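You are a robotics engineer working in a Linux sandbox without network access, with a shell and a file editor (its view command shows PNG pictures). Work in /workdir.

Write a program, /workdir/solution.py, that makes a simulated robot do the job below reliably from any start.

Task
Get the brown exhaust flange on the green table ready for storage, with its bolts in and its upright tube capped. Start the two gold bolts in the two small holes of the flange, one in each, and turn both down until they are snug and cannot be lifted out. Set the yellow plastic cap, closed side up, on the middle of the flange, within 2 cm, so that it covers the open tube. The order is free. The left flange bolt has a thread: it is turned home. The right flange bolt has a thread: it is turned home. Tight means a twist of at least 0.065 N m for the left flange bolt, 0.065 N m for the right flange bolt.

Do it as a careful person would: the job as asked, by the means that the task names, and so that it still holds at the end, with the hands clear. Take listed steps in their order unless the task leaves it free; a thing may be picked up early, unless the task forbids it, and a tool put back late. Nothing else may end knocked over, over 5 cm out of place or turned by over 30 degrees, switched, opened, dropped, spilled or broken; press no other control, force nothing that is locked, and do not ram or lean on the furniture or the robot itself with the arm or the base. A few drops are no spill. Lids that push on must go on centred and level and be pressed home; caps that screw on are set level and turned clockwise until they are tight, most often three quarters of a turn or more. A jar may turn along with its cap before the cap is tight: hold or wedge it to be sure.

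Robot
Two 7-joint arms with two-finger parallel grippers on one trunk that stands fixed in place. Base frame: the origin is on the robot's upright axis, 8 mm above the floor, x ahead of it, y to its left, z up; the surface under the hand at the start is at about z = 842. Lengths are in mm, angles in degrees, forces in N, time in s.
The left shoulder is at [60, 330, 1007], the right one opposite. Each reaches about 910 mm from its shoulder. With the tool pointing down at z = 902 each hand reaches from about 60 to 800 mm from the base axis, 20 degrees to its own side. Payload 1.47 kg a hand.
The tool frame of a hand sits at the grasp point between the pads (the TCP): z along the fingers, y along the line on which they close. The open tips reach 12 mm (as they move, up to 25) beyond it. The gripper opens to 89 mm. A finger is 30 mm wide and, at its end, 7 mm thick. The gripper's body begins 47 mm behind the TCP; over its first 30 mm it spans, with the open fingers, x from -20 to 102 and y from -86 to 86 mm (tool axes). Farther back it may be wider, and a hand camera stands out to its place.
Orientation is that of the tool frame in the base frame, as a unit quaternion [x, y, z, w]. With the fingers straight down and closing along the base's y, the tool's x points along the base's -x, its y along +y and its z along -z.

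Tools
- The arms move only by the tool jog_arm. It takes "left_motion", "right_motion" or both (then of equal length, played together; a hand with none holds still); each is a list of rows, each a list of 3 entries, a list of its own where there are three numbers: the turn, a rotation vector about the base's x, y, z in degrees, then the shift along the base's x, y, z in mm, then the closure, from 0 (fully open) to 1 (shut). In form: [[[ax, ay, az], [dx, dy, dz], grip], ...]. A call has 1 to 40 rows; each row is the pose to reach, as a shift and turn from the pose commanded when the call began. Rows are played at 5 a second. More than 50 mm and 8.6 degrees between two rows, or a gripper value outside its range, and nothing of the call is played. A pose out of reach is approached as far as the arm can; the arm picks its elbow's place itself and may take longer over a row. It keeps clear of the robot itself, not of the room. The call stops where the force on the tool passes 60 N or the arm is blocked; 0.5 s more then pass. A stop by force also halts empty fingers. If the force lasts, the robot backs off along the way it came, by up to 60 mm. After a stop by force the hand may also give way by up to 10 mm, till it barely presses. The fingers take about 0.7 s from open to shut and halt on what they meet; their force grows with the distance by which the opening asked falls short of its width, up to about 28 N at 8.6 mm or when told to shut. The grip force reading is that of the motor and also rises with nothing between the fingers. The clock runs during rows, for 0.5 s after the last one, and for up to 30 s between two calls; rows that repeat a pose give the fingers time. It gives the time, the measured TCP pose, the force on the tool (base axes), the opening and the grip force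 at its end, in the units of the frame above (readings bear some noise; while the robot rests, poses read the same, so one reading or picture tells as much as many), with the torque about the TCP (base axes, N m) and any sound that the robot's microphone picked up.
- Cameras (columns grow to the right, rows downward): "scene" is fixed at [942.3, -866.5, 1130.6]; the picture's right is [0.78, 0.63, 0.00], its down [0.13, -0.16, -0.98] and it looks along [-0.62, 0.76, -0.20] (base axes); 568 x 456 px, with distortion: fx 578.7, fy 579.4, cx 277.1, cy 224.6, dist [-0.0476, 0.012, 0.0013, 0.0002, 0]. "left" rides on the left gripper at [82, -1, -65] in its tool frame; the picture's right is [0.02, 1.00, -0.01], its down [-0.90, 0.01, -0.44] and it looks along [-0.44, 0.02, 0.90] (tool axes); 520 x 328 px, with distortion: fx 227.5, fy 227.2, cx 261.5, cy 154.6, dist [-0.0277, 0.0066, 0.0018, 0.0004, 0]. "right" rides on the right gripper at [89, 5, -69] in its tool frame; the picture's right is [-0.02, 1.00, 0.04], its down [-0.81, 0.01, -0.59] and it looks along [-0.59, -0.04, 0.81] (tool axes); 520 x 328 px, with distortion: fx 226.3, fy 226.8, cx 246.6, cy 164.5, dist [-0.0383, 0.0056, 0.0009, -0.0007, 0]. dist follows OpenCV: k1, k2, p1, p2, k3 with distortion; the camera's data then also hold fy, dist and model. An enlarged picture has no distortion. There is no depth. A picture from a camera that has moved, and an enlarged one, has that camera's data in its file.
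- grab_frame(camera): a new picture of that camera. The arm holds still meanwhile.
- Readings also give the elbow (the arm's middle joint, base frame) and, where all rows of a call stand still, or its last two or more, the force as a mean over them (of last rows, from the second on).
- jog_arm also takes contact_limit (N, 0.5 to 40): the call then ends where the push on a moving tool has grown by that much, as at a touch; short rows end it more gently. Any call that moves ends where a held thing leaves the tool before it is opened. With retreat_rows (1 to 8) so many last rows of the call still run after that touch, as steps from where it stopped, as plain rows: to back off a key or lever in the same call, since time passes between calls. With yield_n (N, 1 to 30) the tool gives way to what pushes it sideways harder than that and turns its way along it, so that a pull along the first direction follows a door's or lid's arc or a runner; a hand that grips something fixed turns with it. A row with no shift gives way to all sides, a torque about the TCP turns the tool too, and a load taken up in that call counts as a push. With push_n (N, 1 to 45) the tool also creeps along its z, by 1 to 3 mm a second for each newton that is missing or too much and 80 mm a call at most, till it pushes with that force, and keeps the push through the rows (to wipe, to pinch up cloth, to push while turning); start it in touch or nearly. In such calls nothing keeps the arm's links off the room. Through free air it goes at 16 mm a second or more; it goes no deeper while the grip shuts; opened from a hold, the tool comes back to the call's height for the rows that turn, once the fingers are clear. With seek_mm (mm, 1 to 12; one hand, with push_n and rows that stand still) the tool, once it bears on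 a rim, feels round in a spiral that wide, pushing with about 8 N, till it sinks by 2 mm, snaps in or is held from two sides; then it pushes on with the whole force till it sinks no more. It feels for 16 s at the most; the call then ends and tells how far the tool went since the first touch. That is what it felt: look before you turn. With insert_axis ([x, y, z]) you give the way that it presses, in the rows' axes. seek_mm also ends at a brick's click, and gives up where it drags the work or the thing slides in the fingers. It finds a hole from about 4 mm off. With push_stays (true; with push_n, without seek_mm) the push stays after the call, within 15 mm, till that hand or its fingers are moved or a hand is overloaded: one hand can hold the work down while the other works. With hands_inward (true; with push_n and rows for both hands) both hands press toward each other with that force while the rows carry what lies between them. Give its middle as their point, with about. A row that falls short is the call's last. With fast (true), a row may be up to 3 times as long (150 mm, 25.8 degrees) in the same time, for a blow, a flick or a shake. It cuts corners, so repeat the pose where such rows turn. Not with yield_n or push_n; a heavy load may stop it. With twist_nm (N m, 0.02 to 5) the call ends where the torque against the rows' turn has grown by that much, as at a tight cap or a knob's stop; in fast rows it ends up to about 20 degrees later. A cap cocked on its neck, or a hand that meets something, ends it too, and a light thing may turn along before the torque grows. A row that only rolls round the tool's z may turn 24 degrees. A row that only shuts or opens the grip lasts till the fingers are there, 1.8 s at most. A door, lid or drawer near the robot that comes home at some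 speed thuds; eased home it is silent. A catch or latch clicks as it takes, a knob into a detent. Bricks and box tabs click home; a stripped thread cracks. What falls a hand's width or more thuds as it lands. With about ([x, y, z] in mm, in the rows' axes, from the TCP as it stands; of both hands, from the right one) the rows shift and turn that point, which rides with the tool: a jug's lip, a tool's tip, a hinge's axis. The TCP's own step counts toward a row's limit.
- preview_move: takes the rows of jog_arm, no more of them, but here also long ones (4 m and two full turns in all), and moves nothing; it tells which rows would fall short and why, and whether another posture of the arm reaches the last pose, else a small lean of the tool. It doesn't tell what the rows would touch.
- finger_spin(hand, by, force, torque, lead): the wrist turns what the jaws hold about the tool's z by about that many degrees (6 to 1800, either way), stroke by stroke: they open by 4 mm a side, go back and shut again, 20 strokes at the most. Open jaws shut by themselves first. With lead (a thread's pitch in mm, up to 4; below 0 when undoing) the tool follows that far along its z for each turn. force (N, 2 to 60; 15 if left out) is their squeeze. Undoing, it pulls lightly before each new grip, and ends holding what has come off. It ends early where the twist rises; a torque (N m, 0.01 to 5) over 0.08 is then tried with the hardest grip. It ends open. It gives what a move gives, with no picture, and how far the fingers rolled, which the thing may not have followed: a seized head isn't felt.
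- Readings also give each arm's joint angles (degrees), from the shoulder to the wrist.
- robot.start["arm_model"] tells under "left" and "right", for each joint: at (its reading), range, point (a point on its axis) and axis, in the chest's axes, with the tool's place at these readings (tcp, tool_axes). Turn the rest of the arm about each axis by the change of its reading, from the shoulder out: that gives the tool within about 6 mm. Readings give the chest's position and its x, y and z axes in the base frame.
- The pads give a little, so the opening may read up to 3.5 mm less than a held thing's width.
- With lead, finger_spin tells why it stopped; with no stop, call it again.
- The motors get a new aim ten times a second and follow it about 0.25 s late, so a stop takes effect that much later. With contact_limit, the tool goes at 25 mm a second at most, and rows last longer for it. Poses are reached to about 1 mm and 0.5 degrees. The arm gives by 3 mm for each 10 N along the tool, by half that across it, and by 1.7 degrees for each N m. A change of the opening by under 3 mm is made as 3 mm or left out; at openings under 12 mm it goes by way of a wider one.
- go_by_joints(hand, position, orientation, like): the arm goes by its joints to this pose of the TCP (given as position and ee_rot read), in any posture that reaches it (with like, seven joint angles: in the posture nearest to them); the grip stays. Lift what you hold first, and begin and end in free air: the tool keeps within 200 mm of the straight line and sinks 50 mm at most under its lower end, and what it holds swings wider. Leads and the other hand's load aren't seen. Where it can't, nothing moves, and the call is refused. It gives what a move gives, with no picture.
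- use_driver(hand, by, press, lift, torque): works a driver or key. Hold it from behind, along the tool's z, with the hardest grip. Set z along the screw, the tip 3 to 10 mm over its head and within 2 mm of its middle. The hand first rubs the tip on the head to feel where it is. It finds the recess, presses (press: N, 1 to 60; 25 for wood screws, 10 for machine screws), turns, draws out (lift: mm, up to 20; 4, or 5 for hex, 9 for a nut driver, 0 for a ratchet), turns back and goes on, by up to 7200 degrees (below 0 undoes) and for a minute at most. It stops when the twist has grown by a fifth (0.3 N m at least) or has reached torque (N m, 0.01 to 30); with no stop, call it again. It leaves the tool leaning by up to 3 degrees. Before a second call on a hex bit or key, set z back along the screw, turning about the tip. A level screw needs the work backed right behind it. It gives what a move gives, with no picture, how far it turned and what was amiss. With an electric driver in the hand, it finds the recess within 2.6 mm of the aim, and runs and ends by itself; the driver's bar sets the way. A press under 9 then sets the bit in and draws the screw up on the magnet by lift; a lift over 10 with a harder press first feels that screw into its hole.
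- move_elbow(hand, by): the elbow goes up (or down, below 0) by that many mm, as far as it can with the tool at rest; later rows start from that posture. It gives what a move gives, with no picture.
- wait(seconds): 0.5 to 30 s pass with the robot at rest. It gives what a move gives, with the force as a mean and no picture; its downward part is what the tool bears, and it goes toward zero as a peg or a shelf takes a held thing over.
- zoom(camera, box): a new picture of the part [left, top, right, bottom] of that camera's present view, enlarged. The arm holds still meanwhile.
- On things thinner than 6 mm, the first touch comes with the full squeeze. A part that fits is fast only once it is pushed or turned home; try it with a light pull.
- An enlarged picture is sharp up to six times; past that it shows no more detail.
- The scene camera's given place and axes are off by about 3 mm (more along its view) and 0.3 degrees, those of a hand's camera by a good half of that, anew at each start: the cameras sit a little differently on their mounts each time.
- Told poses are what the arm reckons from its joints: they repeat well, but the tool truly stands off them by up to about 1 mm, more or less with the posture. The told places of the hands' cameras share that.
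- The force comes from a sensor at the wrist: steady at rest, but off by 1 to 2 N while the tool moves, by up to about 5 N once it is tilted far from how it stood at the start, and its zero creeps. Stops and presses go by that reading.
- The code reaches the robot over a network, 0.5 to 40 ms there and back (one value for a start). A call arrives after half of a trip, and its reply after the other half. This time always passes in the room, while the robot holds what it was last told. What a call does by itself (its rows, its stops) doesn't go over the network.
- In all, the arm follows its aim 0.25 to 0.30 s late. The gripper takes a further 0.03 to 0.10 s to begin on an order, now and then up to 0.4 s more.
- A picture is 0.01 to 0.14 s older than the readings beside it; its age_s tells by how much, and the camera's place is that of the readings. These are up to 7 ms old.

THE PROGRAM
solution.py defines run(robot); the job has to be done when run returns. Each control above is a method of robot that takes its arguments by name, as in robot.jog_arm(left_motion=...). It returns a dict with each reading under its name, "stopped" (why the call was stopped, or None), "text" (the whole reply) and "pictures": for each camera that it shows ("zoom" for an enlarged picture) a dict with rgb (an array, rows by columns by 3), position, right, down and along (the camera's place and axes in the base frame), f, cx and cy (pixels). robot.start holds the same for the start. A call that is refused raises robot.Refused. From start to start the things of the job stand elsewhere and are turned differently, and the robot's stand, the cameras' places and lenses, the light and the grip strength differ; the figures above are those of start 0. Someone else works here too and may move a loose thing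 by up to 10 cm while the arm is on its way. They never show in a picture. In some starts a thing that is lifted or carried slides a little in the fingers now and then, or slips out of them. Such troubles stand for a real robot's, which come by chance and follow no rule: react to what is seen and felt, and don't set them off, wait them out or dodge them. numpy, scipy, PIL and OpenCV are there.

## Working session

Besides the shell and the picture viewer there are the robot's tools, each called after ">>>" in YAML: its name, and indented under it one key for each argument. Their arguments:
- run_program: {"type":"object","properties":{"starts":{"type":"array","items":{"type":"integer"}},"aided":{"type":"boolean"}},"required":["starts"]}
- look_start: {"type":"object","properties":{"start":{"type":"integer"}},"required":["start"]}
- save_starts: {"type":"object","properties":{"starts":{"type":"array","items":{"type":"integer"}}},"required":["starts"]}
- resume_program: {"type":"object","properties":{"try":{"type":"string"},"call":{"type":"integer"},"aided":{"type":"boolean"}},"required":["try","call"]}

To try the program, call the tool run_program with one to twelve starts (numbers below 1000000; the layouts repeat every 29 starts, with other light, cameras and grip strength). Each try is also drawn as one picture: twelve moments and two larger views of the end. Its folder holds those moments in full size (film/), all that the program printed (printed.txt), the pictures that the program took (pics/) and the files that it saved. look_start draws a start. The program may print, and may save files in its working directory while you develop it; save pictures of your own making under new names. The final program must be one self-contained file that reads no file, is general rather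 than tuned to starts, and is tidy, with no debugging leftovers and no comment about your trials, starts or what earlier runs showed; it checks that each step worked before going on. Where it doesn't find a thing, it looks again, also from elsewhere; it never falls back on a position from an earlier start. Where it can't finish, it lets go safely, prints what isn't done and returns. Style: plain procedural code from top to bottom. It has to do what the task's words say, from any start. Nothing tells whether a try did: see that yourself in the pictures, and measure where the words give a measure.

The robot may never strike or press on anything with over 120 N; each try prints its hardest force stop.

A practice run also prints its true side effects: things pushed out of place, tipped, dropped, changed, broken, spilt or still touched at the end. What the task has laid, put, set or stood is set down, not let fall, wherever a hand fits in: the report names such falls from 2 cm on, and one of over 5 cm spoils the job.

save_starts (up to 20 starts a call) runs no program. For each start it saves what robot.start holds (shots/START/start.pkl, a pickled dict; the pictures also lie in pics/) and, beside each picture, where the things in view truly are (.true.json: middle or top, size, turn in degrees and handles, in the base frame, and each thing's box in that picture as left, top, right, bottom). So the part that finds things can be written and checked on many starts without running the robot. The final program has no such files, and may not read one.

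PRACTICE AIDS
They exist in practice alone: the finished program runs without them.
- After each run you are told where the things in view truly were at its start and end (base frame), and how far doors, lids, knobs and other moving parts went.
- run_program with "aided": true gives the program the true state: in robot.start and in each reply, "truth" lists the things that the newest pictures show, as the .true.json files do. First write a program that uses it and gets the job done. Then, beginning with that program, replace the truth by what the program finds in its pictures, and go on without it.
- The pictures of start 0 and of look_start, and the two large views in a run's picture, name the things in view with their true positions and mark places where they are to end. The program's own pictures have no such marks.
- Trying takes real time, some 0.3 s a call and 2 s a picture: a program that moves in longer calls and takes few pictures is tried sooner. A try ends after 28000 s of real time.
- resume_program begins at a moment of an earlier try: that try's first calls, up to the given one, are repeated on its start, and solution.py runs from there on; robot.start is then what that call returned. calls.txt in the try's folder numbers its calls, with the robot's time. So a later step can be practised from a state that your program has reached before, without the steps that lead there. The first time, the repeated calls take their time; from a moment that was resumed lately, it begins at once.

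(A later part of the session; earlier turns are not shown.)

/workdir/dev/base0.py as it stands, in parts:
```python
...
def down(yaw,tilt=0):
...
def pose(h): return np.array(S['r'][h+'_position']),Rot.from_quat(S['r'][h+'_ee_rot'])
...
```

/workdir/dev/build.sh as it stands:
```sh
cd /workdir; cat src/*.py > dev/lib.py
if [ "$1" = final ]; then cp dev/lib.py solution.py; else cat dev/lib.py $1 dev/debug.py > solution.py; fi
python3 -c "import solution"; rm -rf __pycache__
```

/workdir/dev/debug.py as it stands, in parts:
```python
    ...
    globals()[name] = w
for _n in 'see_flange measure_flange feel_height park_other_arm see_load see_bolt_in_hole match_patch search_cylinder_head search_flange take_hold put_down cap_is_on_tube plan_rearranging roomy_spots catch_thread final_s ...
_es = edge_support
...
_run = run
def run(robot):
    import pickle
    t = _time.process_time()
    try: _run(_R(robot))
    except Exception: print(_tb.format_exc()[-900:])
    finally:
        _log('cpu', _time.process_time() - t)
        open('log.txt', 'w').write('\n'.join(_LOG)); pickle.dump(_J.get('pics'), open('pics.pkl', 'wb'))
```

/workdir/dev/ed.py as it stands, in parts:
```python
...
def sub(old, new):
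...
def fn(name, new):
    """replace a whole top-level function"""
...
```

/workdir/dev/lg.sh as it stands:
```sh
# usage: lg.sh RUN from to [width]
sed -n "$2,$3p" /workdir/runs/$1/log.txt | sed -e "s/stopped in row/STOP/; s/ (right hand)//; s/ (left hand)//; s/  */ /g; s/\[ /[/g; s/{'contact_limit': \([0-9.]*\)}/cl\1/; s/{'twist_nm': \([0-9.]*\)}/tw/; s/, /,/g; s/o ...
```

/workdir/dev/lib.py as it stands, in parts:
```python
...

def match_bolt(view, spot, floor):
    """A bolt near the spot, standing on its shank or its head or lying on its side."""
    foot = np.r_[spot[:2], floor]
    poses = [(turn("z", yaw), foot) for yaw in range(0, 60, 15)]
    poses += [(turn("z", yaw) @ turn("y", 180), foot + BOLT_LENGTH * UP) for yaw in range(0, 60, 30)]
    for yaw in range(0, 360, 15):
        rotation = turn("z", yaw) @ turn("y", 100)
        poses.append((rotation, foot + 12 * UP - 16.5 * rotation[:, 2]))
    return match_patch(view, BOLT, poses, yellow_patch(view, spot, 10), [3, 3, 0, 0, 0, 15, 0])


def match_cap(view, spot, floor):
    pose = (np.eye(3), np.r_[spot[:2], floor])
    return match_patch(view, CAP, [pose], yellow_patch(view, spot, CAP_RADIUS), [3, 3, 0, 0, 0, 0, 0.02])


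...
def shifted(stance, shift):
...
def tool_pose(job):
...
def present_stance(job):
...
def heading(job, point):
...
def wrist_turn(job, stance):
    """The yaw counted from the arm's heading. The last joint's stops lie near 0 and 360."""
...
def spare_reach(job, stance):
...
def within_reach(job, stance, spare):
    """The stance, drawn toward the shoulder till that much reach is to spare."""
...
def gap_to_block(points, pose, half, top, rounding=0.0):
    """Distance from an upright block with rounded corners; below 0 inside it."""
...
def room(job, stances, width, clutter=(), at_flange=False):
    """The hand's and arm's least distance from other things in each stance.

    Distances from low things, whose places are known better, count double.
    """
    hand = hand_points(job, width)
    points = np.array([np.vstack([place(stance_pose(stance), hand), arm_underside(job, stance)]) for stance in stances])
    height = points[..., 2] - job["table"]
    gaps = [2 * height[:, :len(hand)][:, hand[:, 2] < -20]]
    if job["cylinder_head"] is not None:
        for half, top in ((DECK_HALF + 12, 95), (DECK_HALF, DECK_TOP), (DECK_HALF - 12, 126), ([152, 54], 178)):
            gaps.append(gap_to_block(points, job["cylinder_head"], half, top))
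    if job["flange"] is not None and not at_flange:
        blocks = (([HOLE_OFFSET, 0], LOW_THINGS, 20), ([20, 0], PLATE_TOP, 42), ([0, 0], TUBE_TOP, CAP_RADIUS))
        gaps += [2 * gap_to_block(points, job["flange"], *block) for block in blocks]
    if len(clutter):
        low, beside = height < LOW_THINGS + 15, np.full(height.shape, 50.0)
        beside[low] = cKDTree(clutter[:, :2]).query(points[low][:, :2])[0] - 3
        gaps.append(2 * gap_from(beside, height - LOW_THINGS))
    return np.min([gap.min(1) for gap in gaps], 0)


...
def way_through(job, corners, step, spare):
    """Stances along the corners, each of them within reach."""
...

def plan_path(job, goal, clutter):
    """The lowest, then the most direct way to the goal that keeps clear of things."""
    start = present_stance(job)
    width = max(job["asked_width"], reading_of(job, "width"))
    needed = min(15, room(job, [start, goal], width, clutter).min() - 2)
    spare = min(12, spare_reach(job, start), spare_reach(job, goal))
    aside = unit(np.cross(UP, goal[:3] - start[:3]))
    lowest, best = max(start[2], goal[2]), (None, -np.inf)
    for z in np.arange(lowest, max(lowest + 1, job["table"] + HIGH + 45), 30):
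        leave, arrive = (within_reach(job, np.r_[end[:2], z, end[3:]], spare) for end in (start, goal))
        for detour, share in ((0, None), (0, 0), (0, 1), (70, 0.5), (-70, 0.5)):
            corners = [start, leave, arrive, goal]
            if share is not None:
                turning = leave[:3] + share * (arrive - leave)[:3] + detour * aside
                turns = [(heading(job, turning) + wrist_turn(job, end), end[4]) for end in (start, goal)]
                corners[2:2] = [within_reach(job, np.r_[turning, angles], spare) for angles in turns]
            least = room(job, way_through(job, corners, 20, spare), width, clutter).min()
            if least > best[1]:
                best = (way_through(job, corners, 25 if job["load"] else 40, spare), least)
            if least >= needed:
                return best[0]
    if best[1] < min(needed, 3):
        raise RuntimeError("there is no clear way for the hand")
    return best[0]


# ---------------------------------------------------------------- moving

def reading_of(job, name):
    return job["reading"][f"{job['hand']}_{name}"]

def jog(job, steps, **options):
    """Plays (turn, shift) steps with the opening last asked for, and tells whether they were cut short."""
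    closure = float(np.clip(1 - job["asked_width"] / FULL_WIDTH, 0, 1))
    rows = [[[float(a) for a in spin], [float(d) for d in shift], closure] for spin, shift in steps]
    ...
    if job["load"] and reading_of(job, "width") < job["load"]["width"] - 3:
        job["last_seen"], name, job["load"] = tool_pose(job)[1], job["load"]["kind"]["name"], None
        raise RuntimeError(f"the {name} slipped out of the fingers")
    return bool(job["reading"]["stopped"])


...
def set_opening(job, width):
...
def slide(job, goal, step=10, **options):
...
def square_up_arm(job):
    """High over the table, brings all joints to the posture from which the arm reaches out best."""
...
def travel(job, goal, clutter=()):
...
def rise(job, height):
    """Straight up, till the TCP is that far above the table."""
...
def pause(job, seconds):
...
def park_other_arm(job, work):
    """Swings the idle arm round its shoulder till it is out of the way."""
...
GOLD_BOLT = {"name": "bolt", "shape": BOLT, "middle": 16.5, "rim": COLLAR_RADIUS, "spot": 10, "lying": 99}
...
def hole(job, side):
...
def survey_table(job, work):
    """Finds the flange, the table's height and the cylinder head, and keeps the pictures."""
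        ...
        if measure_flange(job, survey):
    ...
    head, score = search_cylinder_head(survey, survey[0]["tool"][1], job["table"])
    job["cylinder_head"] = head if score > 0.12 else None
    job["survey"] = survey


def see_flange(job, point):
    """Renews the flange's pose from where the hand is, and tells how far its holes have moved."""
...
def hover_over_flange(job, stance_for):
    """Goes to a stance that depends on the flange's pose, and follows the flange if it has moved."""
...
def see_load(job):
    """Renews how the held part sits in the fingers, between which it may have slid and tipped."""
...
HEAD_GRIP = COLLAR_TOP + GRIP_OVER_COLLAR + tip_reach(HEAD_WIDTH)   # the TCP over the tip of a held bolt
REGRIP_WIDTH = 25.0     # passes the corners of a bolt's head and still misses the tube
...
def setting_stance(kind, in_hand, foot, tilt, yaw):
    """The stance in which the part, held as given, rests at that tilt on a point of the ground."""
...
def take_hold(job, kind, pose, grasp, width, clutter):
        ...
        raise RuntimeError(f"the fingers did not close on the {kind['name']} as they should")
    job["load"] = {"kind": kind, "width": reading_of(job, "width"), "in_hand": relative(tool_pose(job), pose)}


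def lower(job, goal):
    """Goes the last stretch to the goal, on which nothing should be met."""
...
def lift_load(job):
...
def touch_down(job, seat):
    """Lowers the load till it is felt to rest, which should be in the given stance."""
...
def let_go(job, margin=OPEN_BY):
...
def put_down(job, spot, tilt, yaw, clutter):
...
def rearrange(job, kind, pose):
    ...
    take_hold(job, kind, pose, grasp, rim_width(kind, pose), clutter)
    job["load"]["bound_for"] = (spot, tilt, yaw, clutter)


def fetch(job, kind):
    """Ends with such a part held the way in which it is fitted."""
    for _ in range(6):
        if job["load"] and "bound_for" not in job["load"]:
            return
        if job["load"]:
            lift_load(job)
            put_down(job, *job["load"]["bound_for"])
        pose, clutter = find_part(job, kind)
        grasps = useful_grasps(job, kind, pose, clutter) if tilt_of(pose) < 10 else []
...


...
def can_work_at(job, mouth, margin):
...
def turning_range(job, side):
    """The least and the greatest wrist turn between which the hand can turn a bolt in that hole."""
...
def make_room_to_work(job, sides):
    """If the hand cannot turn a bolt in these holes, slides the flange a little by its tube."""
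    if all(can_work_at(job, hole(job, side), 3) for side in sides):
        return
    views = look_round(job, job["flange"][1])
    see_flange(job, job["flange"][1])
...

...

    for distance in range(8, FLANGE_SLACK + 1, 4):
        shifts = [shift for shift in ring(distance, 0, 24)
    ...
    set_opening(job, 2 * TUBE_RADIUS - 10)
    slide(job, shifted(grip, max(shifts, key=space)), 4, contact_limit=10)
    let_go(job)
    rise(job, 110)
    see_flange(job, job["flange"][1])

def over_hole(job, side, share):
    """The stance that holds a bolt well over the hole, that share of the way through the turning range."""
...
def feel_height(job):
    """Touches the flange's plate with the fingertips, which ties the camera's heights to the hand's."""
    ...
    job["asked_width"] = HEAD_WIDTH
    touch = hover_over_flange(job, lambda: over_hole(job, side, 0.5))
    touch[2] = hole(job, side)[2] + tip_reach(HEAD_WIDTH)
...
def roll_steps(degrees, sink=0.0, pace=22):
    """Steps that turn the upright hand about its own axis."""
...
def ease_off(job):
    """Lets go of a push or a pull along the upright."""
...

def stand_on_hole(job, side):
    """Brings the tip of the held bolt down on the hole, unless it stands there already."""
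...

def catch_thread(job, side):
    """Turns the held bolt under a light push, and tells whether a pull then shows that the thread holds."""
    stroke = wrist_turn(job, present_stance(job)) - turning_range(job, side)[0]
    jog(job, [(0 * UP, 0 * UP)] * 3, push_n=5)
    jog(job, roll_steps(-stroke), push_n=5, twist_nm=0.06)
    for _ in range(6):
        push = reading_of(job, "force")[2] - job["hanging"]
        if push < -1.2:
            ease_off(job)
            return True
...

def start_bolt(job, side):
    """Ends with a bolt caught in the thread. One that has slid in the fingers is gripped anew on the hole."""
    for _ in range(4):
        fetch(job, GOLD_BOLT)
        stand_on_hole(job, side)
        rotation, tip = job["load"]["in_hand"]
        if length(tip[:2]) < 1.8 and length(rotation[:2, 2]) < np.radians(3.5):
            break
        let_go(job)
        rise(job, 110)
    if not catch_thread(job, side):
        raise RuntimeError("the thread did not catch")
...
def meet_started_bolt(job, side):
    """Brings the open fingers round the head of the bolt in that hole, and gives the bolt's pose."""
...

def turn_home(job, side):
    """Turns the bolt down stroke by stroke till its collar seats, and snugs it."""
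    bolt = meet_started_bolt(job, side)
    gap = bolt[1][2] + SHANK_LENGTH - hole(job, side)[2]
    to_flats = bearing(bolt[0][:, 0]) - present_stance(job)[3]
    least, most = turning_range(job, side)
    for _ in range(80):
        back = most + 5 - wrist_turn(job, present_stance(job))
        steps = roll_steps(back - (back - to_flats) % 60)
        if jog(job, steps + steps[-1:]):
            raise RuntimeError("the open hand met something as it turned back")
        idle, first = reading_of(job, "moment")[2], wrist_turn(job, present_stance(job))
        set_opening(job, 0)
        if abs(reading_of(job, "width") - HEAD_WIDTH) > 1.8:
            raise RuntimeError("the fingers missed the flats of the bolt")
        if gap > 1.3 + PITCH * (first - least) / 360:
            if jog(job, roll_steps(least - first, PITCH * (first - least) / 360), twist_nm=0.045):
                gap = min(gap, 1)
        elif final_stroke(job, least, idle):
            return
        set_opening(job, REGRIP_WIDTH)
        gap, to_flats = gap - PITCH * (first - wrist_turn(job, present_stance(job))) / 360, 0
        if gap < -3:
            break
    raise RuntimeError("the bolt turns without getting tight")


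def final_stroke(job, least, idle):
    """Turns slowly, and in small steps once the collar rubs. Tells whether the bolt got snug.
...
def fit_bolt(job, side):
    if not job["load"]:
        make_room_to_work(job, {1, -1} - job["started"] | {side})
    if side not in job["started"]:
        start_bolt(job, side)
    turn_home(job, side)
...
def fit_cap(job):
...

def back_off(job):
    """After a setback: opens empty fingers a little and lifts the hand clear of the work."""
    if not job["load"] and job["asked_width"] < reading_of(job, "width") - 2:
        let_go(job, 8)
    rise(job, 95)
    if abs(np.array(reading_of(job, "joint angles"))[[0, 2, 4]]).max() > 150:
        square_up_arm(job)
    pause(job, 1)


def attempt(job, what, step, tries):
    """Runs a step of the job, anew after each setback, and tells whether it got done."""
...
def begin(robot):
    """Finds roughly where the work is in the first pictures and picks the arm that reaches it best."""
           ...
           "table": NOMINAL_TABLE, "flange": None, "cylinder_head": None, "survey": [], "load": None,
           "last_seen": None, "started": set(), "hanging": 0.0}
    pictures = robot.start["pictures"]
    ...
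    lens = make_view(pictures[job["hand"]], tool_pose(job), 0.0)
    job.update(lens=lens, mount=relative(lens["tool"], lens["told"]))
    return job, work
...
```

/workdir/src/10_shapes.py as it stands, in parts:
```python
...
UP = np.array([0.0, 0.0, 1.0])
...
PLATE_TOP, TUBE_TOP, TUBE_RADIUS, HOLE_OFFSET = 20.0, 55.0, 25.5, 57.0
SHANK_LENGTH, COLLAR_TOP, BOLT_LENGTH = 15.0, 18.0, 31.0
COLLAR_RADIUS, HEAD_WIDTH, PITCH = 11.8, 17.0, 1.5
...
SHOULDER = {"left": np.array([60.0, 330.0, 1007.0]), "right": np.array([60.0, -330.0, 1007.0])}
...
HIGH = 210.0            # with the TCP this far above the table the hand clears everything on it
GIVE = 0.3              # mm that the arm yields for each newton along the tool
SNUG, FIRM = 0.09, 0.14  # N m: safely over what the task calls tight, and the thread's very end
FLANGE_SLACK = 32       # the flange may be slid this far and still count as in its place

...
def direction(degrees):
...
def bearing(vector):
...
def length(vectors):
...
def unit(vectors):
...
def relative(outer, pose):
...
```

```bash
cd /workdir && cp -r src dev/src_v2 && cd dev && python3 - <<'E'
from ed import *
fn('match_bolt',''); fn('match_cap','')
fn('plan_path','''
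def plan_path(job, goal, clutter):
    """The lowest, then the most direct way to the goal that keeps clear of things.

    A load goes round things only on the side away from the table's edge.
    """
    start = present_stance(job)
    width = max(job["asked_width"], reading_of(job, "width"))
    needed = min(15, room(job, [start, goal], width, clutter).min() - 2)
    spare = min(12, spare_reach(job, start), spare_reach(job, goal))
    aside = unit(np.cross(UP, goal[:3] - start[:3]))
    detours = np.sign(aside @ (job["mid_table"] - start[:3])) * np.array([35, 70, 105]) if job["load"] else (70, -70)
    lowest, best = max(start[2], goal[2]), (None, -np.inf)
    for z in np.arange(lowest, max(lowest + 1, job["table"] + HIGH + 45), 30):
        leave, arrive = (within_reach(job, np.r_[end[:2], z, end[3:]], spare) for end in (start, goal))
        for detour, share in [(0, None), (0, 0), (0, 1)] + [(detour, share) for detour in detours for share in (0.5, 0.9)]:
            corners = [start, leave, arrive, goal]
            if share is not None:
                turning = leave[:3] + share * (arrive - leave)[:3] + detour * aside
                turns = [(heading(job, turning) + wrist_turn(job, end), end[4]) for end in (start, goal)]
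                corners[2:2] = [within_reach(job, np.r_[turning, angles], spare) for angles in turns]
            least = room(job, way_through(job, corners, 20, spare), width, clutter).min()
            if least > best[1]:
                best = (way_through(job, corners, 25 if job["load"] else 40, spare), least)
            if least >= needed:
                return best[0]
    if best[1] < min(needed, 3):
        raise RuntimeError("there is no clear way for the hand")
    return best[0]
''')
sub('''        gaps += [2 * gap_to_block(points, job["flange"], *block) for block in blocks]
''','''        gaps += [2 * gap_to_block(points, job["flange"], *block) for block in blocks]
        if job["load"] and job["load"]["kind"] is GOLD_BOLT:
            gaps.append(length(np.array(stances)[:, None, :2] - job["flange"][1][:2]) - TUBE_RADIUS - 5)
''')
sub('''    Distances from low things, whose places are known better, count double.
''','''    Distances from low things, whose places are known better, count double. A held bolt
    also keeps away from the tube's mouth, into which it could fall.
''')
sub('''        job["last_seen"], name, job["load"] = tool_pose(job)[1], job["load"]["kind"]["name"], None
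        raise RuntimeError(f"the {name} slipped out of the fingers")
''','''        lost = job["load"]
        job.update(load=None, last_seen=tool_pose(job)[1], asked_width=lost["width"] + 8)
        raise RuntimeError(f"the {lost['kind']['name']} slipped out of the fingers")
''')
sub('''    job["cylinder_head"] = head if score > 0.12 else None
    job["survey"] = survey
''','''    if score > 0.12:
        job.update(cylinder_head=head, mid_table=head[1])
    job["survey"] = survey
''')
sub('''    job.update(lens=lens, mount=relative(lens["tool"], lens["told"]))''','''    job.update(lens=lens, mount=relative(lens["tool"], lens["told"]), mid_table=work + 200 * direction(bearing(work)))''')
fn('over_hole','''
def over_hole(job, side, wrist):
    """The stance that holds a bolt well over the hole, as near to that wrist turn as there is room for."""
    wrist = np.clip(wrist, *turning_range(job, side))
    return np.r_[hole(job, side) + (HEAD_GRIP + 23) * UP, heading(job, hole(job, side)) + wrist, 0]
''')
sub('touch = hover_over_flange(job, lambda: over_hole(job, side, 0.5))','touch = hover_over_flange(job, lambda: over_hole(job, side, 180))')
sub('        hover_over_flange(job, lambda: over_hole(job, side, 0.5))','        hover_over_flange(job, lambda: over_hole(job, side, 180))')
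fn('stand_on_hole','''
def holds_fast(job):
    """Pulls lightly on what the fingers hold, and tells whether it stays down."""
    level = tool_pose(job)[1][2]
    for _ in range(15):
        push = reading_of(job, "force")[2] - job["hanging"]
        if push < -2:
            ease_off(job)
            return True
        if tool_pose(job)[1][2] > level + 3:
            break
        jog(job, [(0 * UP, (0.8 + GIVE * max(push, 0)) * UP)] * 3)
    return False


def on_hole(job, side, yaw):
    return setting_stance(GOLD_BOLT, job["load"]["in_hand"], hole(job, side), 0, yaw)


def stand_on_hole(job, side):
    """Brings the tip of the held bolt down on the hole."""
    lift_load(job)
    wrist = wrist_turn(job, present_stance(job))
    yaw = hover_over_flange(job, lambda: over_hole(job, side, wrist))[3]
    see_load(job)
    lower(job, shifted(on_hole(job, side, yaw), 5 * UP))
    job["started"].add(side)
    if see_flange(job, hole(job, side)) > 3:
        raise RuntimeError("the hole is not where the bolt came down")
    touch_down(job, on_hole(job, side, yaw))
''')
fn('catch_thread','''
def catch_thread(job, side):
    """Turns the held bolt backward on the hole, then forward under a light push."""
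    least, most = turning_range(job, side)
    jog(job, roll_steps(most - wrist_turn(job, present_stance(job))))
    jog(job, [(0 * UP, 0 * UP)] * 3, push_n=5)
    jog(job, roll_steps(least - wrist_turn(job, present_stance(job))), push_n=5, twist_nm=0.06)
    return holds_fast(job)
''')
fn('start_bolt','''
def start_bolt(job, side):
    """Ends with a bolt caught in the thread. One that has slid in the fingers is gripped anew on the hole."""
    fetch(job, GOLD_BOLT)
    stand_on_hole(job, side)
    rotation, tip = job["load"]["in_hand"]
    if length(tip[:2]) < 1.8 and length(rotation[:2, 2]) < np.radians(3.5):
        if not any(catch_thread(job, side) for _ in range(2)):
            raise RuntimeError("the thread did not catch")
    let_go(job, REGRIP_WIDTH - HEAD_WIDTH)
''')
fn('turn_home','''
def turn_home(job, side):
    """Turns the bolt down stroke by stroke till its collar seats, and snugs it."""
    least, most = turning_range(job, side)
    look = True
    for _ in range(40):
        if look:
            bolt = meet_started_bolt(job, side)
            gap = bolt[1][2] + SHANK_LENGTH - hole(job, side)[2]
            to_flats = bearing(bolt[0][:, 0]) - present_stance(job)[3]
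        back = most + 5 - wrist_turn(job, present_stance(job))
        steps = roll_steps(back - (back - to_flats) % 60)
        if jog(job, steps + steps[-1:]):
            raise RuntimeError("the open hand met something as it turned back")
        idle, first = reading_of(job, "moment")[2], wrist_turn(job, present_stance(job))
        set_opening(job, 0)
        if abs(reading_of(job, "width") - HEAD_WIDTH) > 1.8:
            raise RuntimeError("the fingers missed the flats of the bolt")
        sink = PITCH * (first - least) / 360
        look = gap > sink + 1.3 and jog(job, roll_steps(least - first, sink), twist_nm=0.045)
        if gap <= sink + 1.3 and final_stroke(job, least, idle):
            return
        set_opening(job, REGRIP_WIDTH)
        gap, to_flats = gap - PITCH * (first - wrist_turn(job, present_stance(job))) / 360, 0
        if gap < -3:
            break
    raise RuntimeError("the bolt turns without getting tight")
''')
sub('''    if not job["load"]:
        make_room_to_work(job, {1, -1} - job["started"] | {side})
    if side not in job["started"]:
''','''    make_room_to_work(job, {1, -1} - job["started"] | {side})
    if job["load"] or side not in job["started"]:
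''')
sub('''    if all(can_work_at(job, hole(job, side), 3) for side in sides):
        return
''','''    if all(can_work_at(job, hole(job, side), 0 if job["load"] else 3) for side in sides):
        return
    put_back(job)
''')
sub('''    for distance in range(8, FLANGE_SLACK + 1, 4):''','''    for distance in range(8, job["slack"] + 1, 4):''')
sub('''    slide(job, shifted(grip, max(shifts, key=space)), 4, contact_limit=10)
''','''    slide(job, shifted(grip, max(shifts, key=space)), 4, contact_limit=10)
    job["slack"] -= round(length((tool_pose(job)[1] - grip[:3])[:2]))
''')
sub('FLANGE_SLACK = 32 ','FLANGE_SLACK = 40 ')
sub('"started": set(), "hanging": 0.0}','"started": set(), "hanging": 0.0, "slack": FLANGE_SLACK}')
sub('''    job["load"] = {"kind": kind, "width": reading_of(job, "width"), "in_hand": relative(tool_pose(job), pose)}
''','''    job["load"] = {"kind": kind, "width": reading_of(job, "width"), "in_hand": relative(tool_pose(job), pose),
                   "ready": True, "rest": (pose[1], 0, grasp[3], clutter)}
''')
fn('put_down','''
def put_back(job):
    """Sets what the hand may hold down at the place of rest that was chosen for it."""
    if job["load"]:
        spot, tilt, yaw, clutter = job["load"]["rest"]

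        def seat():
            return setting_stance(job["load"]["kind"], job["load"]["in_hand"], spot, tilt, yaw)

        lift_load(job)
        travel(job, shifted(seat(), 20 * UP), clutter)
        see_load(job)
        touch_down(job, seat())
        let_go(job)
        rise(job, tool_pose(job)[1][2] - job["table"] + 50)
''')
sub('''    job["load"]["bound_for"] = (spot, tilt, yaw, clutter)''','''    job["load"].update(ready=False, rest=(spot, tilt, yaw, clutter))''')
sub('''        if job["load"] and "bound_for" not in job["load"]:
            return
        if job["load"]:
            lift_load(job)
            put_down(job, *job["load"]["bound_for"])
''','''        if job["load"] and job["load"]["ready"] and job["load"]["kind"] is kind:
            return
        put_back(job)
''')
fn('back_off','''
def back_off(job):
    """After a setback: lets go of anything that is not free to be lifted, and takes the hand clear of the work."""
    if holds_fast(job) if job["load"] else job["asked_width"] < reading_of(job, "width") - 2:
        let_go(job, 8)
    rise(job, 95)
    if abs(np.array(reading_of(job, "joint angles"))[[0, 2, 4]]).max() > 150:
        square_up_arm(job)
    pause(job, 1)
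''')
fn('run','''
def run(robot):
    job, work = begin(robot)
    park_other_arm(job, work)
    square_up_arm(job)
    attempt(job, "looking over the table", lambda: survey_table(job, work), 2)
    attempt(job, "feeling the height", lambda: feel_height(job), 4)
    far = max((1, -1), key=lambda side: length(hole(job, side) - SHOULDER[job["hand"]]))
    undone = []
    for what, step in (("far bolt", lambda: fit_bolt(job, far)), ("near bolt", lambda: fit_bolt(job, -far)),
                       ("cap", lambda: fit_cap(job))):
        job["last_seen"] = None
        if not attempt(job, what, step, 12):
            undone.append(what)
    rise(job, HIGH)
    print("not done: " + ", ".join(undone) if undone else "done")
''')
E
cd /workdir && sed -i 's/take_hold put_down cap_is/take_hold put_back holds_fast cap_is/' dev/debug.py && sh dev/build.sh && echo ok
```

```text
ok
```

>>> run_program:
  starts: [5,8,9,10,11,13]
  aided: true

```text
start 5: the program ran to its end; ended at 477 s after 290 calls; force stops 0; side effects: none; picture: runs/014_start5/film.png
truly, at the start (base frame, mm): exhaust flange middle [702.0, -109.0, 876.0], turned -36.0 degrees; reservoir cap middle [613.0, -186.0, 857.0], turned -23.0 degrees; third spark plug middle [529.0, -459.0, 986.0], turned 23.0 degrees; second spark plug middle [445.0, -495.0, 986.0], turned 23.0 degrees; cylinder head middle [471.0, -440.0, 911.0], turned 23.0 degrees; fourth spark plug middle [614.0, -423.0, 986.0], turned 23.0 degrees; left flange bolt middle [543.0, -205.0, 864.0], turned -43.0 degrees; first spark plug middle [360.0, -532.0, 986.0], turned 23.0 degrees; right flange bolt middle [716.0, -269.0, 864.0], turned -43.0 degrees; bearing shell middle [767.0, 47.0, 858.0], turned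 45.0 degrees
truly, at the end (base frame, mm): exhaust flange middle [675.0, -110.0, 876.0], turned -33.0 degrees; reservoir cap middle [674.0, -109.0, 912.0], turned -67.0 degrees; right flange bolt middle [627.0, -79.0, 870.0], turned -23.0 degrees; left flange bolt middle [722.0, -141.0, 870.0], turned -35.0 degrees; bearing shell middle [767.0, 47.0, 858.0], turned 45.0 degrees; feeler gauge middle [859.0, -77.0, 854.0], turned 98.0 degrees; connecting rod middle [850.0, -269.0, 860.0], turned 93.0 degrees; fourth spark plug middle [614.0, -423.0, 986.0], turned 23.0 degrees; third spark plug middle [529.0, -459.0, 986.0], turned 23.0 degrees; m-ten bolt middle [820.0, -434.0, 867.0], turned 71.0 degrees; cylinder head middle [471.0, -440.0, 911.0], turned 23.0 degrees; m-ten bolt middle [796.0, -472.0, 867.0], turned 14.0 degrees; spanner middle [983.0, -347.0, 852.0], turned -115.0 degrees
done

start 8: the program ran to its end; ended at 176 s after 127 calls; force stops 0; side effects: stud flange was pushed out of place; picture: runs/014_start8/film.png
truly, at the start (base frame, mm): exhaust flange middle [516.0, 138.0, 873.0], turned -19.0 degrees; reservoir cap middle [765.0, 27.0, 853.0], turned 59.0 degrees; left flange bolt middle [522.0, 32.0, 861.0], turned 3.0 degrees; fourth spark plug middle [696.0, -95.0, 982.0], turned 76.0 degrees; third spark plug middle [674.0, -184.0, 982.0], turned 76.0 degrees; cylinder head middle [624.0, -219.0, 908.0], turned 76.0 degrees; bearing shell middle [484.0, 414.0, 855.0], turned 96.0 degrees; second spark plug middle [652.0, -273.0, 982.0], turned 76.0 degrees; feeler gauge middle [569.0, 298.0, 851.0], turned 148.0 degrees; first spark plug middle [630.0, -363.0, 982.0], turned 76.0 degrees; right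 flange bolt middle [688.0, 111.0, 861.0], turned 3.0 degrees
truly, at the end (base frame, mm): exhaust flange middle [572.0, 60.0, 873.0], turned 90.0 degrees; reservoir cap middle [572.0, 60.0, 908.0], turned 85.0 degrees; left flange bolt middle [571.0, 117.0, 880.0], turned 40.0 degrees; fourth spark plug middle [696.0, -95.0, 982.0], turned 76.0 degrees; right flange bolt middle [688.0, 111.0, 861.0], turned 3.0 degrees; third spark plug middle [674.0, -184.0, 982.0], turned 76.0 degrees; feeler gauge middle [569.0, 298.0, 851.0], turned 148.0 degrees; first spark plug middle [630.0, -363.0, 982.0], turned 76.0 degrees; cylinder head middle [624.0, -219.0, 908.0], turned 76.0 degrees; second spark plug middle [652.0, -273.0, 982.0], turned 76.0 degrees; connecting rod middle [757.0, 308.0, 856.0], turned 119.0 degrees; m-ten bolt middle [884.0, 84.0, 863.0], turned 39.0 degrees; m-ten bolt middle [889.0, 30.0, 863.0], turned 118.0 degrees; bolt dish middle [889.0, -91.0, 854.0], turned 77.0 degrees; m-ten bolt middle [930.0, 84.0, 863.0], turned 99.0 degrees; bearing shell middle [484.0, 414.0, 855.0], turned 96.0 degrees
far bolt: the bolt is not in its hole
far bolt: the flange lies where the hand cannot turn the bolts
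near bolt: the flange lies where the hand cannot turn the bolts
not done: far bolt, near bolt

start 9: the program ran to its end; ended at 143 s after 110 calls; force stops 0; side effects: stud flange was pushed out of place; picture: runs/014_start9/film.png
truly, at the start (base frame, mm): exhaust flange middle [691.0, -181.0, 875.0], turned 56.0 degrees; reservoir cap middle [749.0, -361.0, 855.0], turned 155.0 degrees; fourth spark plug middle [557.0, -410.0, 984.0], turned 48.0 degrees; third spark plug middle [496.0, -478.0, 984.0], turned 48.0 degrees; left flange bolt middle [538.0, -220.0, 863.0], turned -39.0 degrees; cylinder head middle [435.0, -486.0, 910.0], turned 48.0 degrees; second spark plug middle [434.0, -547.0, 984.0], turned 48.0 degrees; first spark plug middle [373.0, -616.0, 984.0], turned 48.0 degrees; right flange bolt middle [714.0, -271.0, 863.0], turned -39.0 degrees
truly, at the end (base frame, mm): exhaust flange middle [777.0, -123.0, 875.0], turned -168.0 degrees; reservoir cap middle [749.0, -361.0, 855.0], turned 155.0 degrees; fourth spark plug middle [557.0, -410.0, 984.0], turned 48.0 degrees; third spark plug middle [496.0, -478.0, 984.0], turned 48.0 degrees; m-ten bolt middle [793.0, -462.0, 865.0], turned 41.0 degrees; m-ten bolt middle [824.0, -419.0, 865.0], turned 80.0 degrees; left flange bolt middle [538.0, -220.0, 863.0], turned -39.0 degrees; right flange bolt middle [721.0, -135.0, 882.0], turned 161.0 degrees; m-ten bolt middle [846.0, -486.0, 865.0], turned 40.0 degrees; bolt dish middle [717.0, -564.0, 856.0], turned 43.0 degrees; second spark plug middle [434.0, -547.0, 984.0], turned 48.0 degrees; cylinder head middle [435.0, -486.0, 910.0], turned 48.0 degrees; connecting rod middle [860.0, -227.0, 858.0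], turned 82.0 degrees; m-ten bolt middle [885.0, -452.0, 865.0], turned 69.0 degrees; first spark plug middle [373.0, -616.0, 984.0], turned 48.0 degrees; bucket tappet middle [616.0, -717.0, 863.0], turned 81.0 degrees
far bolt: the bolt is not in its hole
far bolt: the flange lies where the hand cannot turn the bolts
near bolt: the flange lies where the hand cannot turn the bolts
cap: the cap lies where the fingers cannot take it
not done: far bolt, near bolt, cap

start 10: the program ran to its end; ended at 625 s after 490 calls; force stops 0; side effects: stud flange was pushed out of place; picture: runs/014_start10/film.png
truly, at the start (base frame, mm): exhaust flange middle [615.0, -214.0, 872.0], turned -1.0 degrees; reservoir cap middle [706.0, -443.0, 852.0], turned -99.0 degrees; third spark plug middle [438.0, -500.0, 981.0], turned 24.0 degrees; second spark plug middle [354.0, -538.0, 981.0], turned 24.0 degrees; fourth spark plug middle [522.0, -463.0, 981.0], turned 24.0 degrees; first spark plug middle [270.0, -576.0, 981.0], turned 24.0 degrees; cylinder head middle [380.0, -483.0, 907.0], turned 24.0 degrees; left flange bolt middle [496.0, -271.0, 860.0], turned -50.0 degrees; right flange bolt middle [660.0, -355.0, 860.0], turned -50.0 degrees; bolt dish middle [627.0, -649.0, 853.0], turned 17.0 degrees; tappet tray middle [397.0, -789.0, 855.0], turned 24.0 degrees; m-ten bolt middle [715.0, -553.0, 862.0], turned 13.0 degrees; bearing shell middle [788.0, 9.0, 854.0], turned 76.0 degrees; bucket tappet middle [479.0, -803.0, 859.0], turned 22.0 degrees; m-ten bolt middle [742.0, -518.0, 862.0], turned 94.0 degrees; bucket tappet middle [436.0, -825.0, 859.0], turned 25.0 degrees
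truly, at the end (base frame, mm): exhaust flange middle [564.0, -198.0, 872.0], turned 101.0 degrees; reservoir cap middle [564.0, -197.0, 907.0], turned -69.0 degrees; left flange bolt middle [554.0, -142.0, 865.0], turned 56.0 degrees; right flange bolt middle [575.0, -254.0, 865.0], turned 40.0 degrees; fourth spark plug middle [522.0, -463.0, 981.0], turned 24.0 degrees; connecting rod middle [797.0, -310.0, 855.0], turned 54.0 degrees; third spark plug middle [438.0, -500.0, 981.0], turned 24.0 degrees; feeler gauge middle [857.0, -167.0, 849.0], turned 126.0 degrees; bearing shell middle [788.0, 9.0, 854.0], turned 76.0 degrees; cylinder head middle [380.0, -483.0, 907.0], turned 24.0 degrees; second spark plug middle [354.0, -538.0, 981.0], turned 24.0 degrees; m-ten bolt middle [742.0, -518.0, 862.0], turned 94.0 degrees; m-ten bolt middle [715.0, -553.0, 862.0], turned 13.0 degrees
near bolt: the bolt turns without getting tight
done

start 11: the program ran to its end; ended at 499 s after 343 calls; force stops 0; side effects: none; picture: runs/014_start11/film.png
truly, at the start (base frame, mm): exhaust flange middle [576.0, -65.0, 877.0], turned 22.0 degrees; reservoir cap middle [706.0, -175.0, 858.0], turned 44.0 degrees; fourth spark plug middle [491.0, -374.0, 987.0], turned 44.0 degrees; third spark plug middle [425.0, -438.0, 987.0], turned 44.0 degrees; second spark plug middle [359.0, -502.0, 987.0], turned 44.0 degrees; cylinder head middle [364.0, -441.0, 912.0], turned 44.0 degrees; left flange bolt middle [487.0, -175.0, 865.0], turned -42.0 degrees; first spark plug middle [293.0, -566.0, 987.0], turned 44.0 degrees; right flange bolt middle [660.0, -237.0, 865.0], turned -42.0 degrees; bolt dish middle [648.0, -525.0, 859.0], turned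 76.0 degrees
truly, at the end (base frame, mm): exhaust flange middle [576.0, -64.0, 877.0], turned 47.0 degrees; reservoir cap middle [576.0, -63.0, 913.0], turned 58.0 degrees; left flange bolt middle [615.0, -22.0, 871.0], turned -11.0 degrees; right flange bolt middle [537.0, -105.0, 871.0], turned -9.0 degrees; feeler gauge middle [746.0, -37.0, 855.0], turned 74.0 degrees; bearing shell middle [717.0, 72.0, 860.0], turned 122.0 degrees; fourth spark plug middle [491.0, -374.0, 987.0], turned 44.0 degrees; connecting rod middle [842.0, -221.0, 861.0], turned 58.0 degrees; third spark plug middle [425.0, -438.0, 987.0], turned 44.0 degrees; m-ten bolt middle [776.0, -396.0, 868.0], turned 38.0 degrees; m-ten bolt middle [734.0, -426.0, 868.0], turned 59.0 degrees
cap: the cap is no longer where it was
done

start 13: the program ran to its end; ended at 568 s after 435 calls; force stops 0; side effects: stud flange was pushed out of place; picture: runs/014_start13/film.png
truly, at the start (base frame, mm): exhaust flange middle [584.0, -99.0, 883.0], turned -169.0 degrees; reservoir cap middle [669.0, -234.0, 864.0], turned -49.0 degrees; left flange bolt middle [477.0, -225.0, 871.0], turned -42.0 degrees; third spark plug middle [516.0, -471.0, 993.0], turned 38.0 degrees; cylinder head middle [455.0, -467.0, 918.0], turned 38.0 degrees; second spark plug middle [443.0, -527.0, 993.0], turned 38.0 degrees; fourth spark plug middle [589.0, -415.0, 993.0], turned 38.0 degrees; first spark plug middle [370.0, -583.0, 993.0], turned 38.0 degrees; right flange bolt middle [650.0, -288.0, 871.0], turned -42.0 degrees; bearing shell middle [719.0, 68.0, 866.0], turned 102.0 degrees
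truly, at the end (base frame, mm): exhaust flange middle [560.0, -210.0, 883.0], turned 14.0 degrees; reservoir cap middle [561.0, -211.0, 919.0], turned -11.0 degrees; right flange bolt middle [616.0, -196.0, 891.0], turned 121.0 degrees; left flange bolt middle [505.0, -223.0, 877.0], turned 149.0 degrees; fourth spark plug middle [589.0, -415.0, 993.0], turned 38.0 degrees; third spark plug middle [516.0, -471.0, 993.0], turned 38.0 degrees; connecting rod middle [801.0, -268.0, 867.0], turned 66.0 degrees; cylinder head middle [455.0, -467.0, 918.0], turned 38.0 degrees; second spark plug middle [443.0, -527.0, 993.0], turned 38.0 degrees; m-ten bolt middle [754.0, -448.0, 874.0], turned 10.0 degrees; m-ten bolt middle [716.0, -481.0, 874.0], turned 34.0 degrees; bearing shell middle [719.0, 68.0, 866.0], turned 102.0 degrees; feeler gauge middle [813.0, -19.0, 862.0], turned -110.0 degrees; m-ten bolt middle [807.0, -472.0, 874.0], turned 3.0 degrees; m-ten bolt middle [764.0, -522.0, 874.0], turned 77.0 degrees; bolt dish middle [646.0, -568.0, 864.0], turned 39.0 degrees
far bolt: the bolt is not in its hole
far bolt: the bolt is no longer where it was
far bolt: the bolt is no longer where it was
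far bolt: the bolt is no longer where it was
far bolt: the bolt is no longer where it was
far bolt: the bolt is no longer where it was
far bolt: the bolt is no longer where it was
far bolt: the bolt is no longer where it was
far bolt: the bolt is no longer where it was
far bolt: the bolt is no longer where it was
far bolt: the bolt is no longer where it was
far bolt: the bolt is no longer where it was
near bolt: the hand met something on its way down
near bolt: the fingers missed the flats of the bolt
not done: far bolt
```

```bash
cd /workdir && for s in 8 10 11 5; do echo == $s; for N in $(grep -n "> catch_thread" runs/014_start$s/log.txt | cut -d: -f1); do sh dev/lg.sh 014_start$s $((N-11)) $((N+3)) 125 | grep -v "r3 \[\|r2 \[\|holds"; echo; done; done
```

```text
== 8
54 79.5 l16 cl3 [569.7 119.1 911.8 -242.4 -0.2] F [0.0,-0.1,-1.5] Mz 0.03 w 16.8 ["STOP 7: the force on the tool changed by a
55 81.9 l9 [569.2 118.6 912. -48.4 -0.1] F [-2.8,-0.5,0.1] Mz -0.24 w 19.1 
56 83.0 l3 {'push_n': 5} [570.1 119.1 911.9 -48.5 -0.2] F [-4.3,-0.2,6.3] Mz -0.24 w 19.1 
57 86.0 l9 {'push_n': 5,'twist_nm': 0.06} [572.5 121. 910.9 -241.6 0.1] F [1.0,1.6,4.1] Mz 0.02 w 19.1 
58 87.1 l3 [570.6 119.7 911.1 -241.8 -0.1] F [1.0,2.1,2.6] Mz 0.02 w 19.1 
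59 88.2 l3 [569.7 119.2 910.9 -241.8 -0.2] F [0.4,1.7,0.7] Mz 0.02 w 19.1 
60 89.4 l3 [569.5 119.2 910.9 -241.8 -0.2] F [0.2,0.2,-2.2] Mz 0.01 w 19.1 
61 90.5 l3 [569.3 119.2 910.9 -241.8 -0.2] F [0.0,-0.4,-5.1] Mz 0.01 w 19.1 
62 91.5 l2 [570. 119.1 910.9 -241.8 -0.2] F [0.7,-0.4,-3.5] Mz 0.03 w 19.1 
63 92.4 l2 [570.2 119.1 910.9 -241.8 -0.2] F [-0.5,0.0,-0.9] Mz 0.01 w 19.1 
> catch_thread -1 = True 
64 93.3 l1 [570.2 119.1 911. -241.8 -0.2] F [-0.2,-0.1,0.0] Mz 0.01 w 26.9 
65 zoom exhau[572,60,873]y90t0 left [571,117,880]y40t0
> search_flange [516.4 137.3 845.3] 180 (845.33) = (<[567.4 59.3 845.3] y84.0 t0.0>,0.30) 

== 10
55 74.5 r1 [671.1 -216.1 915.8 -46.2 -0.3] F [0.2,-0.6,-0.3] Mz -0.01 w 17.2 
56 77.5 r17 cl3 [671.3 -215.7 910.2 -46.2 -0. ] F [1.1,-0.1,0.3] Mz 0.01 w 16.8 ["STOP 13: the force on the tool changed by a
58 79.7 r3 {'push_n': 5} [671.9 -215.7 910.5 -14.4 -0.3] F [-1.1,-0.7,5.2] Mz 0.0 w 17.2 
59 85.0 r15 {'push_n': 5,'twist_nm': 0.06} [672.3 -216.1 909.1 35.7 -0.3] F [-0.4,0.1,5.4] Mz 0.01 w 17.2 
> catch_thread 1 = True 
65 91.3 r1 [671.7 -216.2 909. 35.7 -0.3] F [0.1,-0.2,0.0] Mz -0.02 w 24.8 
66 zoom exhau[621,-242,872]y27t0 left [672,-216,879]y35t0
> search_flange [614.2 -214.4 844.2] 180 (844.20) = (<[620.2 -241.4 844.2] y24.0 t0.0>,0.45) 

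163 258.4 r1 [571.2 -258.2 915. -158.9 0.4] F [-0.3,0.1,-0.6] Mz -0.01 w 16.8 
164 260.4 r16 cl3 [571.8 -257.8 910.5 -158.9 0.1] F [-0.7,-0.3,0.2] Mz 0.0 w 16.8 ["STOP 8: the force on the tool changed by 
165 261.8 r4 [572.4 -258.3 910.5 -72.3 -0.1] F [0.6,-0.6,-2.8] Mz 0.0 w 17.2 
166 263.0 r3 {'push_n': 5} [573.5 -257.3 910.3 -72.3 -0.1] F [-0.3,-1.0,6.6] Mz 0.0 w 17.2 
167 264.6 r5 {'push_n': 5,'twist_nm': 0.06} [573. -257.2 909.8 -181.7 -0.1] F [-0.3,-1.6,5.0] Mz 0.0 w 16.8 
> catch_thread -1 = True 
173 270.9 r1 [572.1 -257.7 910.2 -181.8 -0.1] F [0.5,0.2,-0.1] Mz -0.01 w 24.8 
174 zoom exhau[558,-203,872]y105t0 right[572,-258,880]y-62t0 left [543,-148,865]y60t0
> search_flange [625. -236.9 844.2] 180 (844.20) = (<[562. -203.9 844.2] y108.0 t0.0>,0.27) 

== 11
50 75.4 r5 [627.6 -41.5 916.5 1.9 0.6] F [0.1,3.2,-1.4] Mz -0.19 w 19.1 
51 76.6 r3 {'push_n': 5} [627.6 -41.6 916.4 1.9 0.6] F [-5.0,0.6,5.4] Mz -0.2 w 19.1 
52 83.2 r15 {'push_n': 5,'twist_nm': 0.06} [631.3 -43.5 915. 52.6 0.1] F [4.5,1.3,4.9] Mz 0.01 w 19.1 
> catch_thread 1 = True 
60 91.9 r1 [629. -43.7 915.1 52. 0.4] F [0.2,0.2,-0.3] Mz -0.01 w 26.8 
61 zoom exhau[577,-76,877]y31t0 left [627,-47,884]y33t0
> search_flange [575.4 -64.9 849.9] 180 (849.92) = (<[578.4 -73.9 849.9] y30.0 t0.0>,0.44) 

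> see_flange [528.6 -103.9 869.9] = 0.35 <[578. -75. 849.9] y30.2 t0.0> sup 0.94
178 276.0 r1 cl5 [529. -103.9 919.9 -145.2 0.1] F [0.4,0.0,-0.1] Mz 0.0 w 16.7 
179 277.9 r16 cl3 [529. -103.6 915.8 -145.3 -0.4] F [0.5,0.3,-0.7] Mz 0.01 w 16.7 ["STOP 7: the force on the tool changed by 
180 279.9 r7 [529.8 -104.9 915.2 0.2 -0.2] F [1.3,-3.3,-1.1] Mz -0.27 w 17.6 
181 281.1 r3 {'push_n': 5} [530. -104.7 915.2 0.3 -0.5] F [0.8,-3.9,4.6] Mz -0.21 w 17.6 
182 282.4 r15 {'push_n': 5,'twist_nm': 0.06} [529.3 -100.4 915.1 -45.6 -0.2] F [-1.8,-2.9,0.3] Mz -0.02 w 17.2 ['STOP 4: the 
> catch_thread -1 = True 
187 287.6 r1 [530.8 -99.5 915.3 -46.2 -0.2] F [0.6,0.0,0.1] Mz 0.01 w 25.3 
188 zoom exhau[575,-64,877]y47t0 right[536,-106,886]y-47t0 left [614,-23,871]y-11t0
> search_flange [578. -75. 849.9] 180 (849.92) = (<[575. -63. 849.9] y48.0 t0.0>,0.44) 

== 5
71 106.1 r16 cl3 [720.8 -145.6 915.3 -161.4 0.1] F [-1.0,-0.5,0.0] Mz 0.0 w 16.8 ["STOP 8: the force on the tool changed by a
72 108.1 r7 [720.6 -143.3 915.1 -9.5 0.3] F [0.3,2.6,-0.5] Mz -0.21 w 19.6 
73 109.2 r3 {'push_n': 5} [720.6 -143.3 915.1 -9.5 0.3] F [-2.8,1.4,5.2] Mz -0.15 w 19.6 
74 115.0 r15 {'push_n': 5,'twist_nm': 0.06} [720.6 -143.7 912.7 41.3 -0.1] F [-2.5,1.4,5.1] Mz -0.01 w 17.2 
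> catch_thread -1 = True 
81 122.5 r1 [721. -145.7 914.8 40.5 0.3] F [-0.2,0.1,-0.2] Mz 0.0 w 24.8 
82 zoom exhau[673,-112,876]y-35t0 left [720,-145,884]y41t0
> see_flange [720.9 -145.6 870. ] = 9.42 <[674. -112.3 850. ] y145.3 t0.0> sup 0.87

178 289.4 r16 cl3 [626.8 -78.7 916.3 -83.8 -0.1] F [-0.4,-0.1,-0.4] Mz -0.01 w 16.8 ["STOP 9: the force on the tool changed b
179 290.8 r4 [627.6 -79.7 915.9 -1.1 0.1] F [-2.0,-2.5,-0.2] Mz -0.21 w 19.2 
180 291.9 r3 {'push_n': 5} [627.5 -79.8 915.9 -1.1 -0.1] F [-3.2,-3.2,6.5] Mz -0.14 w 19.2 
181 296.0 r15 {'push_n': 5,'twist_nm': 0.06} [628.5 -76.4 913.5 49.5 -0.5] F [2.0,1.8,2.5] Mz 0.0 w 17.2 
> catch_thread 1 = True 
188 303.3 r1 [627.3 -78.3 913.7 49.1 0.1] F [0.0,0.4,-0.4] Mz 0.0 w 24.8 
189 zoom exhau[674,-110,876]y-32t0 right[626,-80,884]y49t0 left [723,-140,870]y-34t0
> see_flange [627.1 -78.7 870. ] = 4.26 <[673.5 -109.3 850. ] y148.1 t0.0> sup 0.71
```

```bash
cd /workdir && cd dev && python3 - <<'E'
from ed import *
fn('catch_thread','''
def catch_thread(job, side):
    """Turns the held bolt under a light push, and tells whether a pull then shows that the thread holds."""
    stroke = wrist_turn(job, present_stance(job)) - turning_range(job, side)[0]
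    jog(job, [(0 * UP, 0 * UP)] * 3, push_n=5)
    jog(job, roll_steps(-stroke), push_n=5, twist_nm=0.06)
    return holds_fast(job)
''')
sub('''        if not any(catch_thread(job, side) for _ in range(2)):''','''        if not catch_thread(job, side):''')
sub('''    wrist = wrist_turn(job, present_stance(job))
    yaw = hover''','''    wrist = max(wrist_turn(job, present_stance(job)), turning_range(job, side)[0] + 130)
    yaw = hover''')
E
cd /workdir && sh dev/build.sh && grep -h "reser" runs/014_start11/log.txt runs/013_start2/log.txt | grep -o "reser[^ ]* [^ ]* [^ ]*" | uniq | head
```

```text
reser[706, -175, 858]y44t0
reser[670, -129, 858]y43t0
reser[669, -128, 858]y43t0
reser[576, -64, 929]y58t0
reser[576, -63, 913]y58t0
reser[645, -461, 850]y-75t0
reser[700, -466, 850]y-75t0
reser[718, -468, 850]y-75t0
reser[606, -225, 921]y-16t0
reser[606, -224, 921]y-16t0
```

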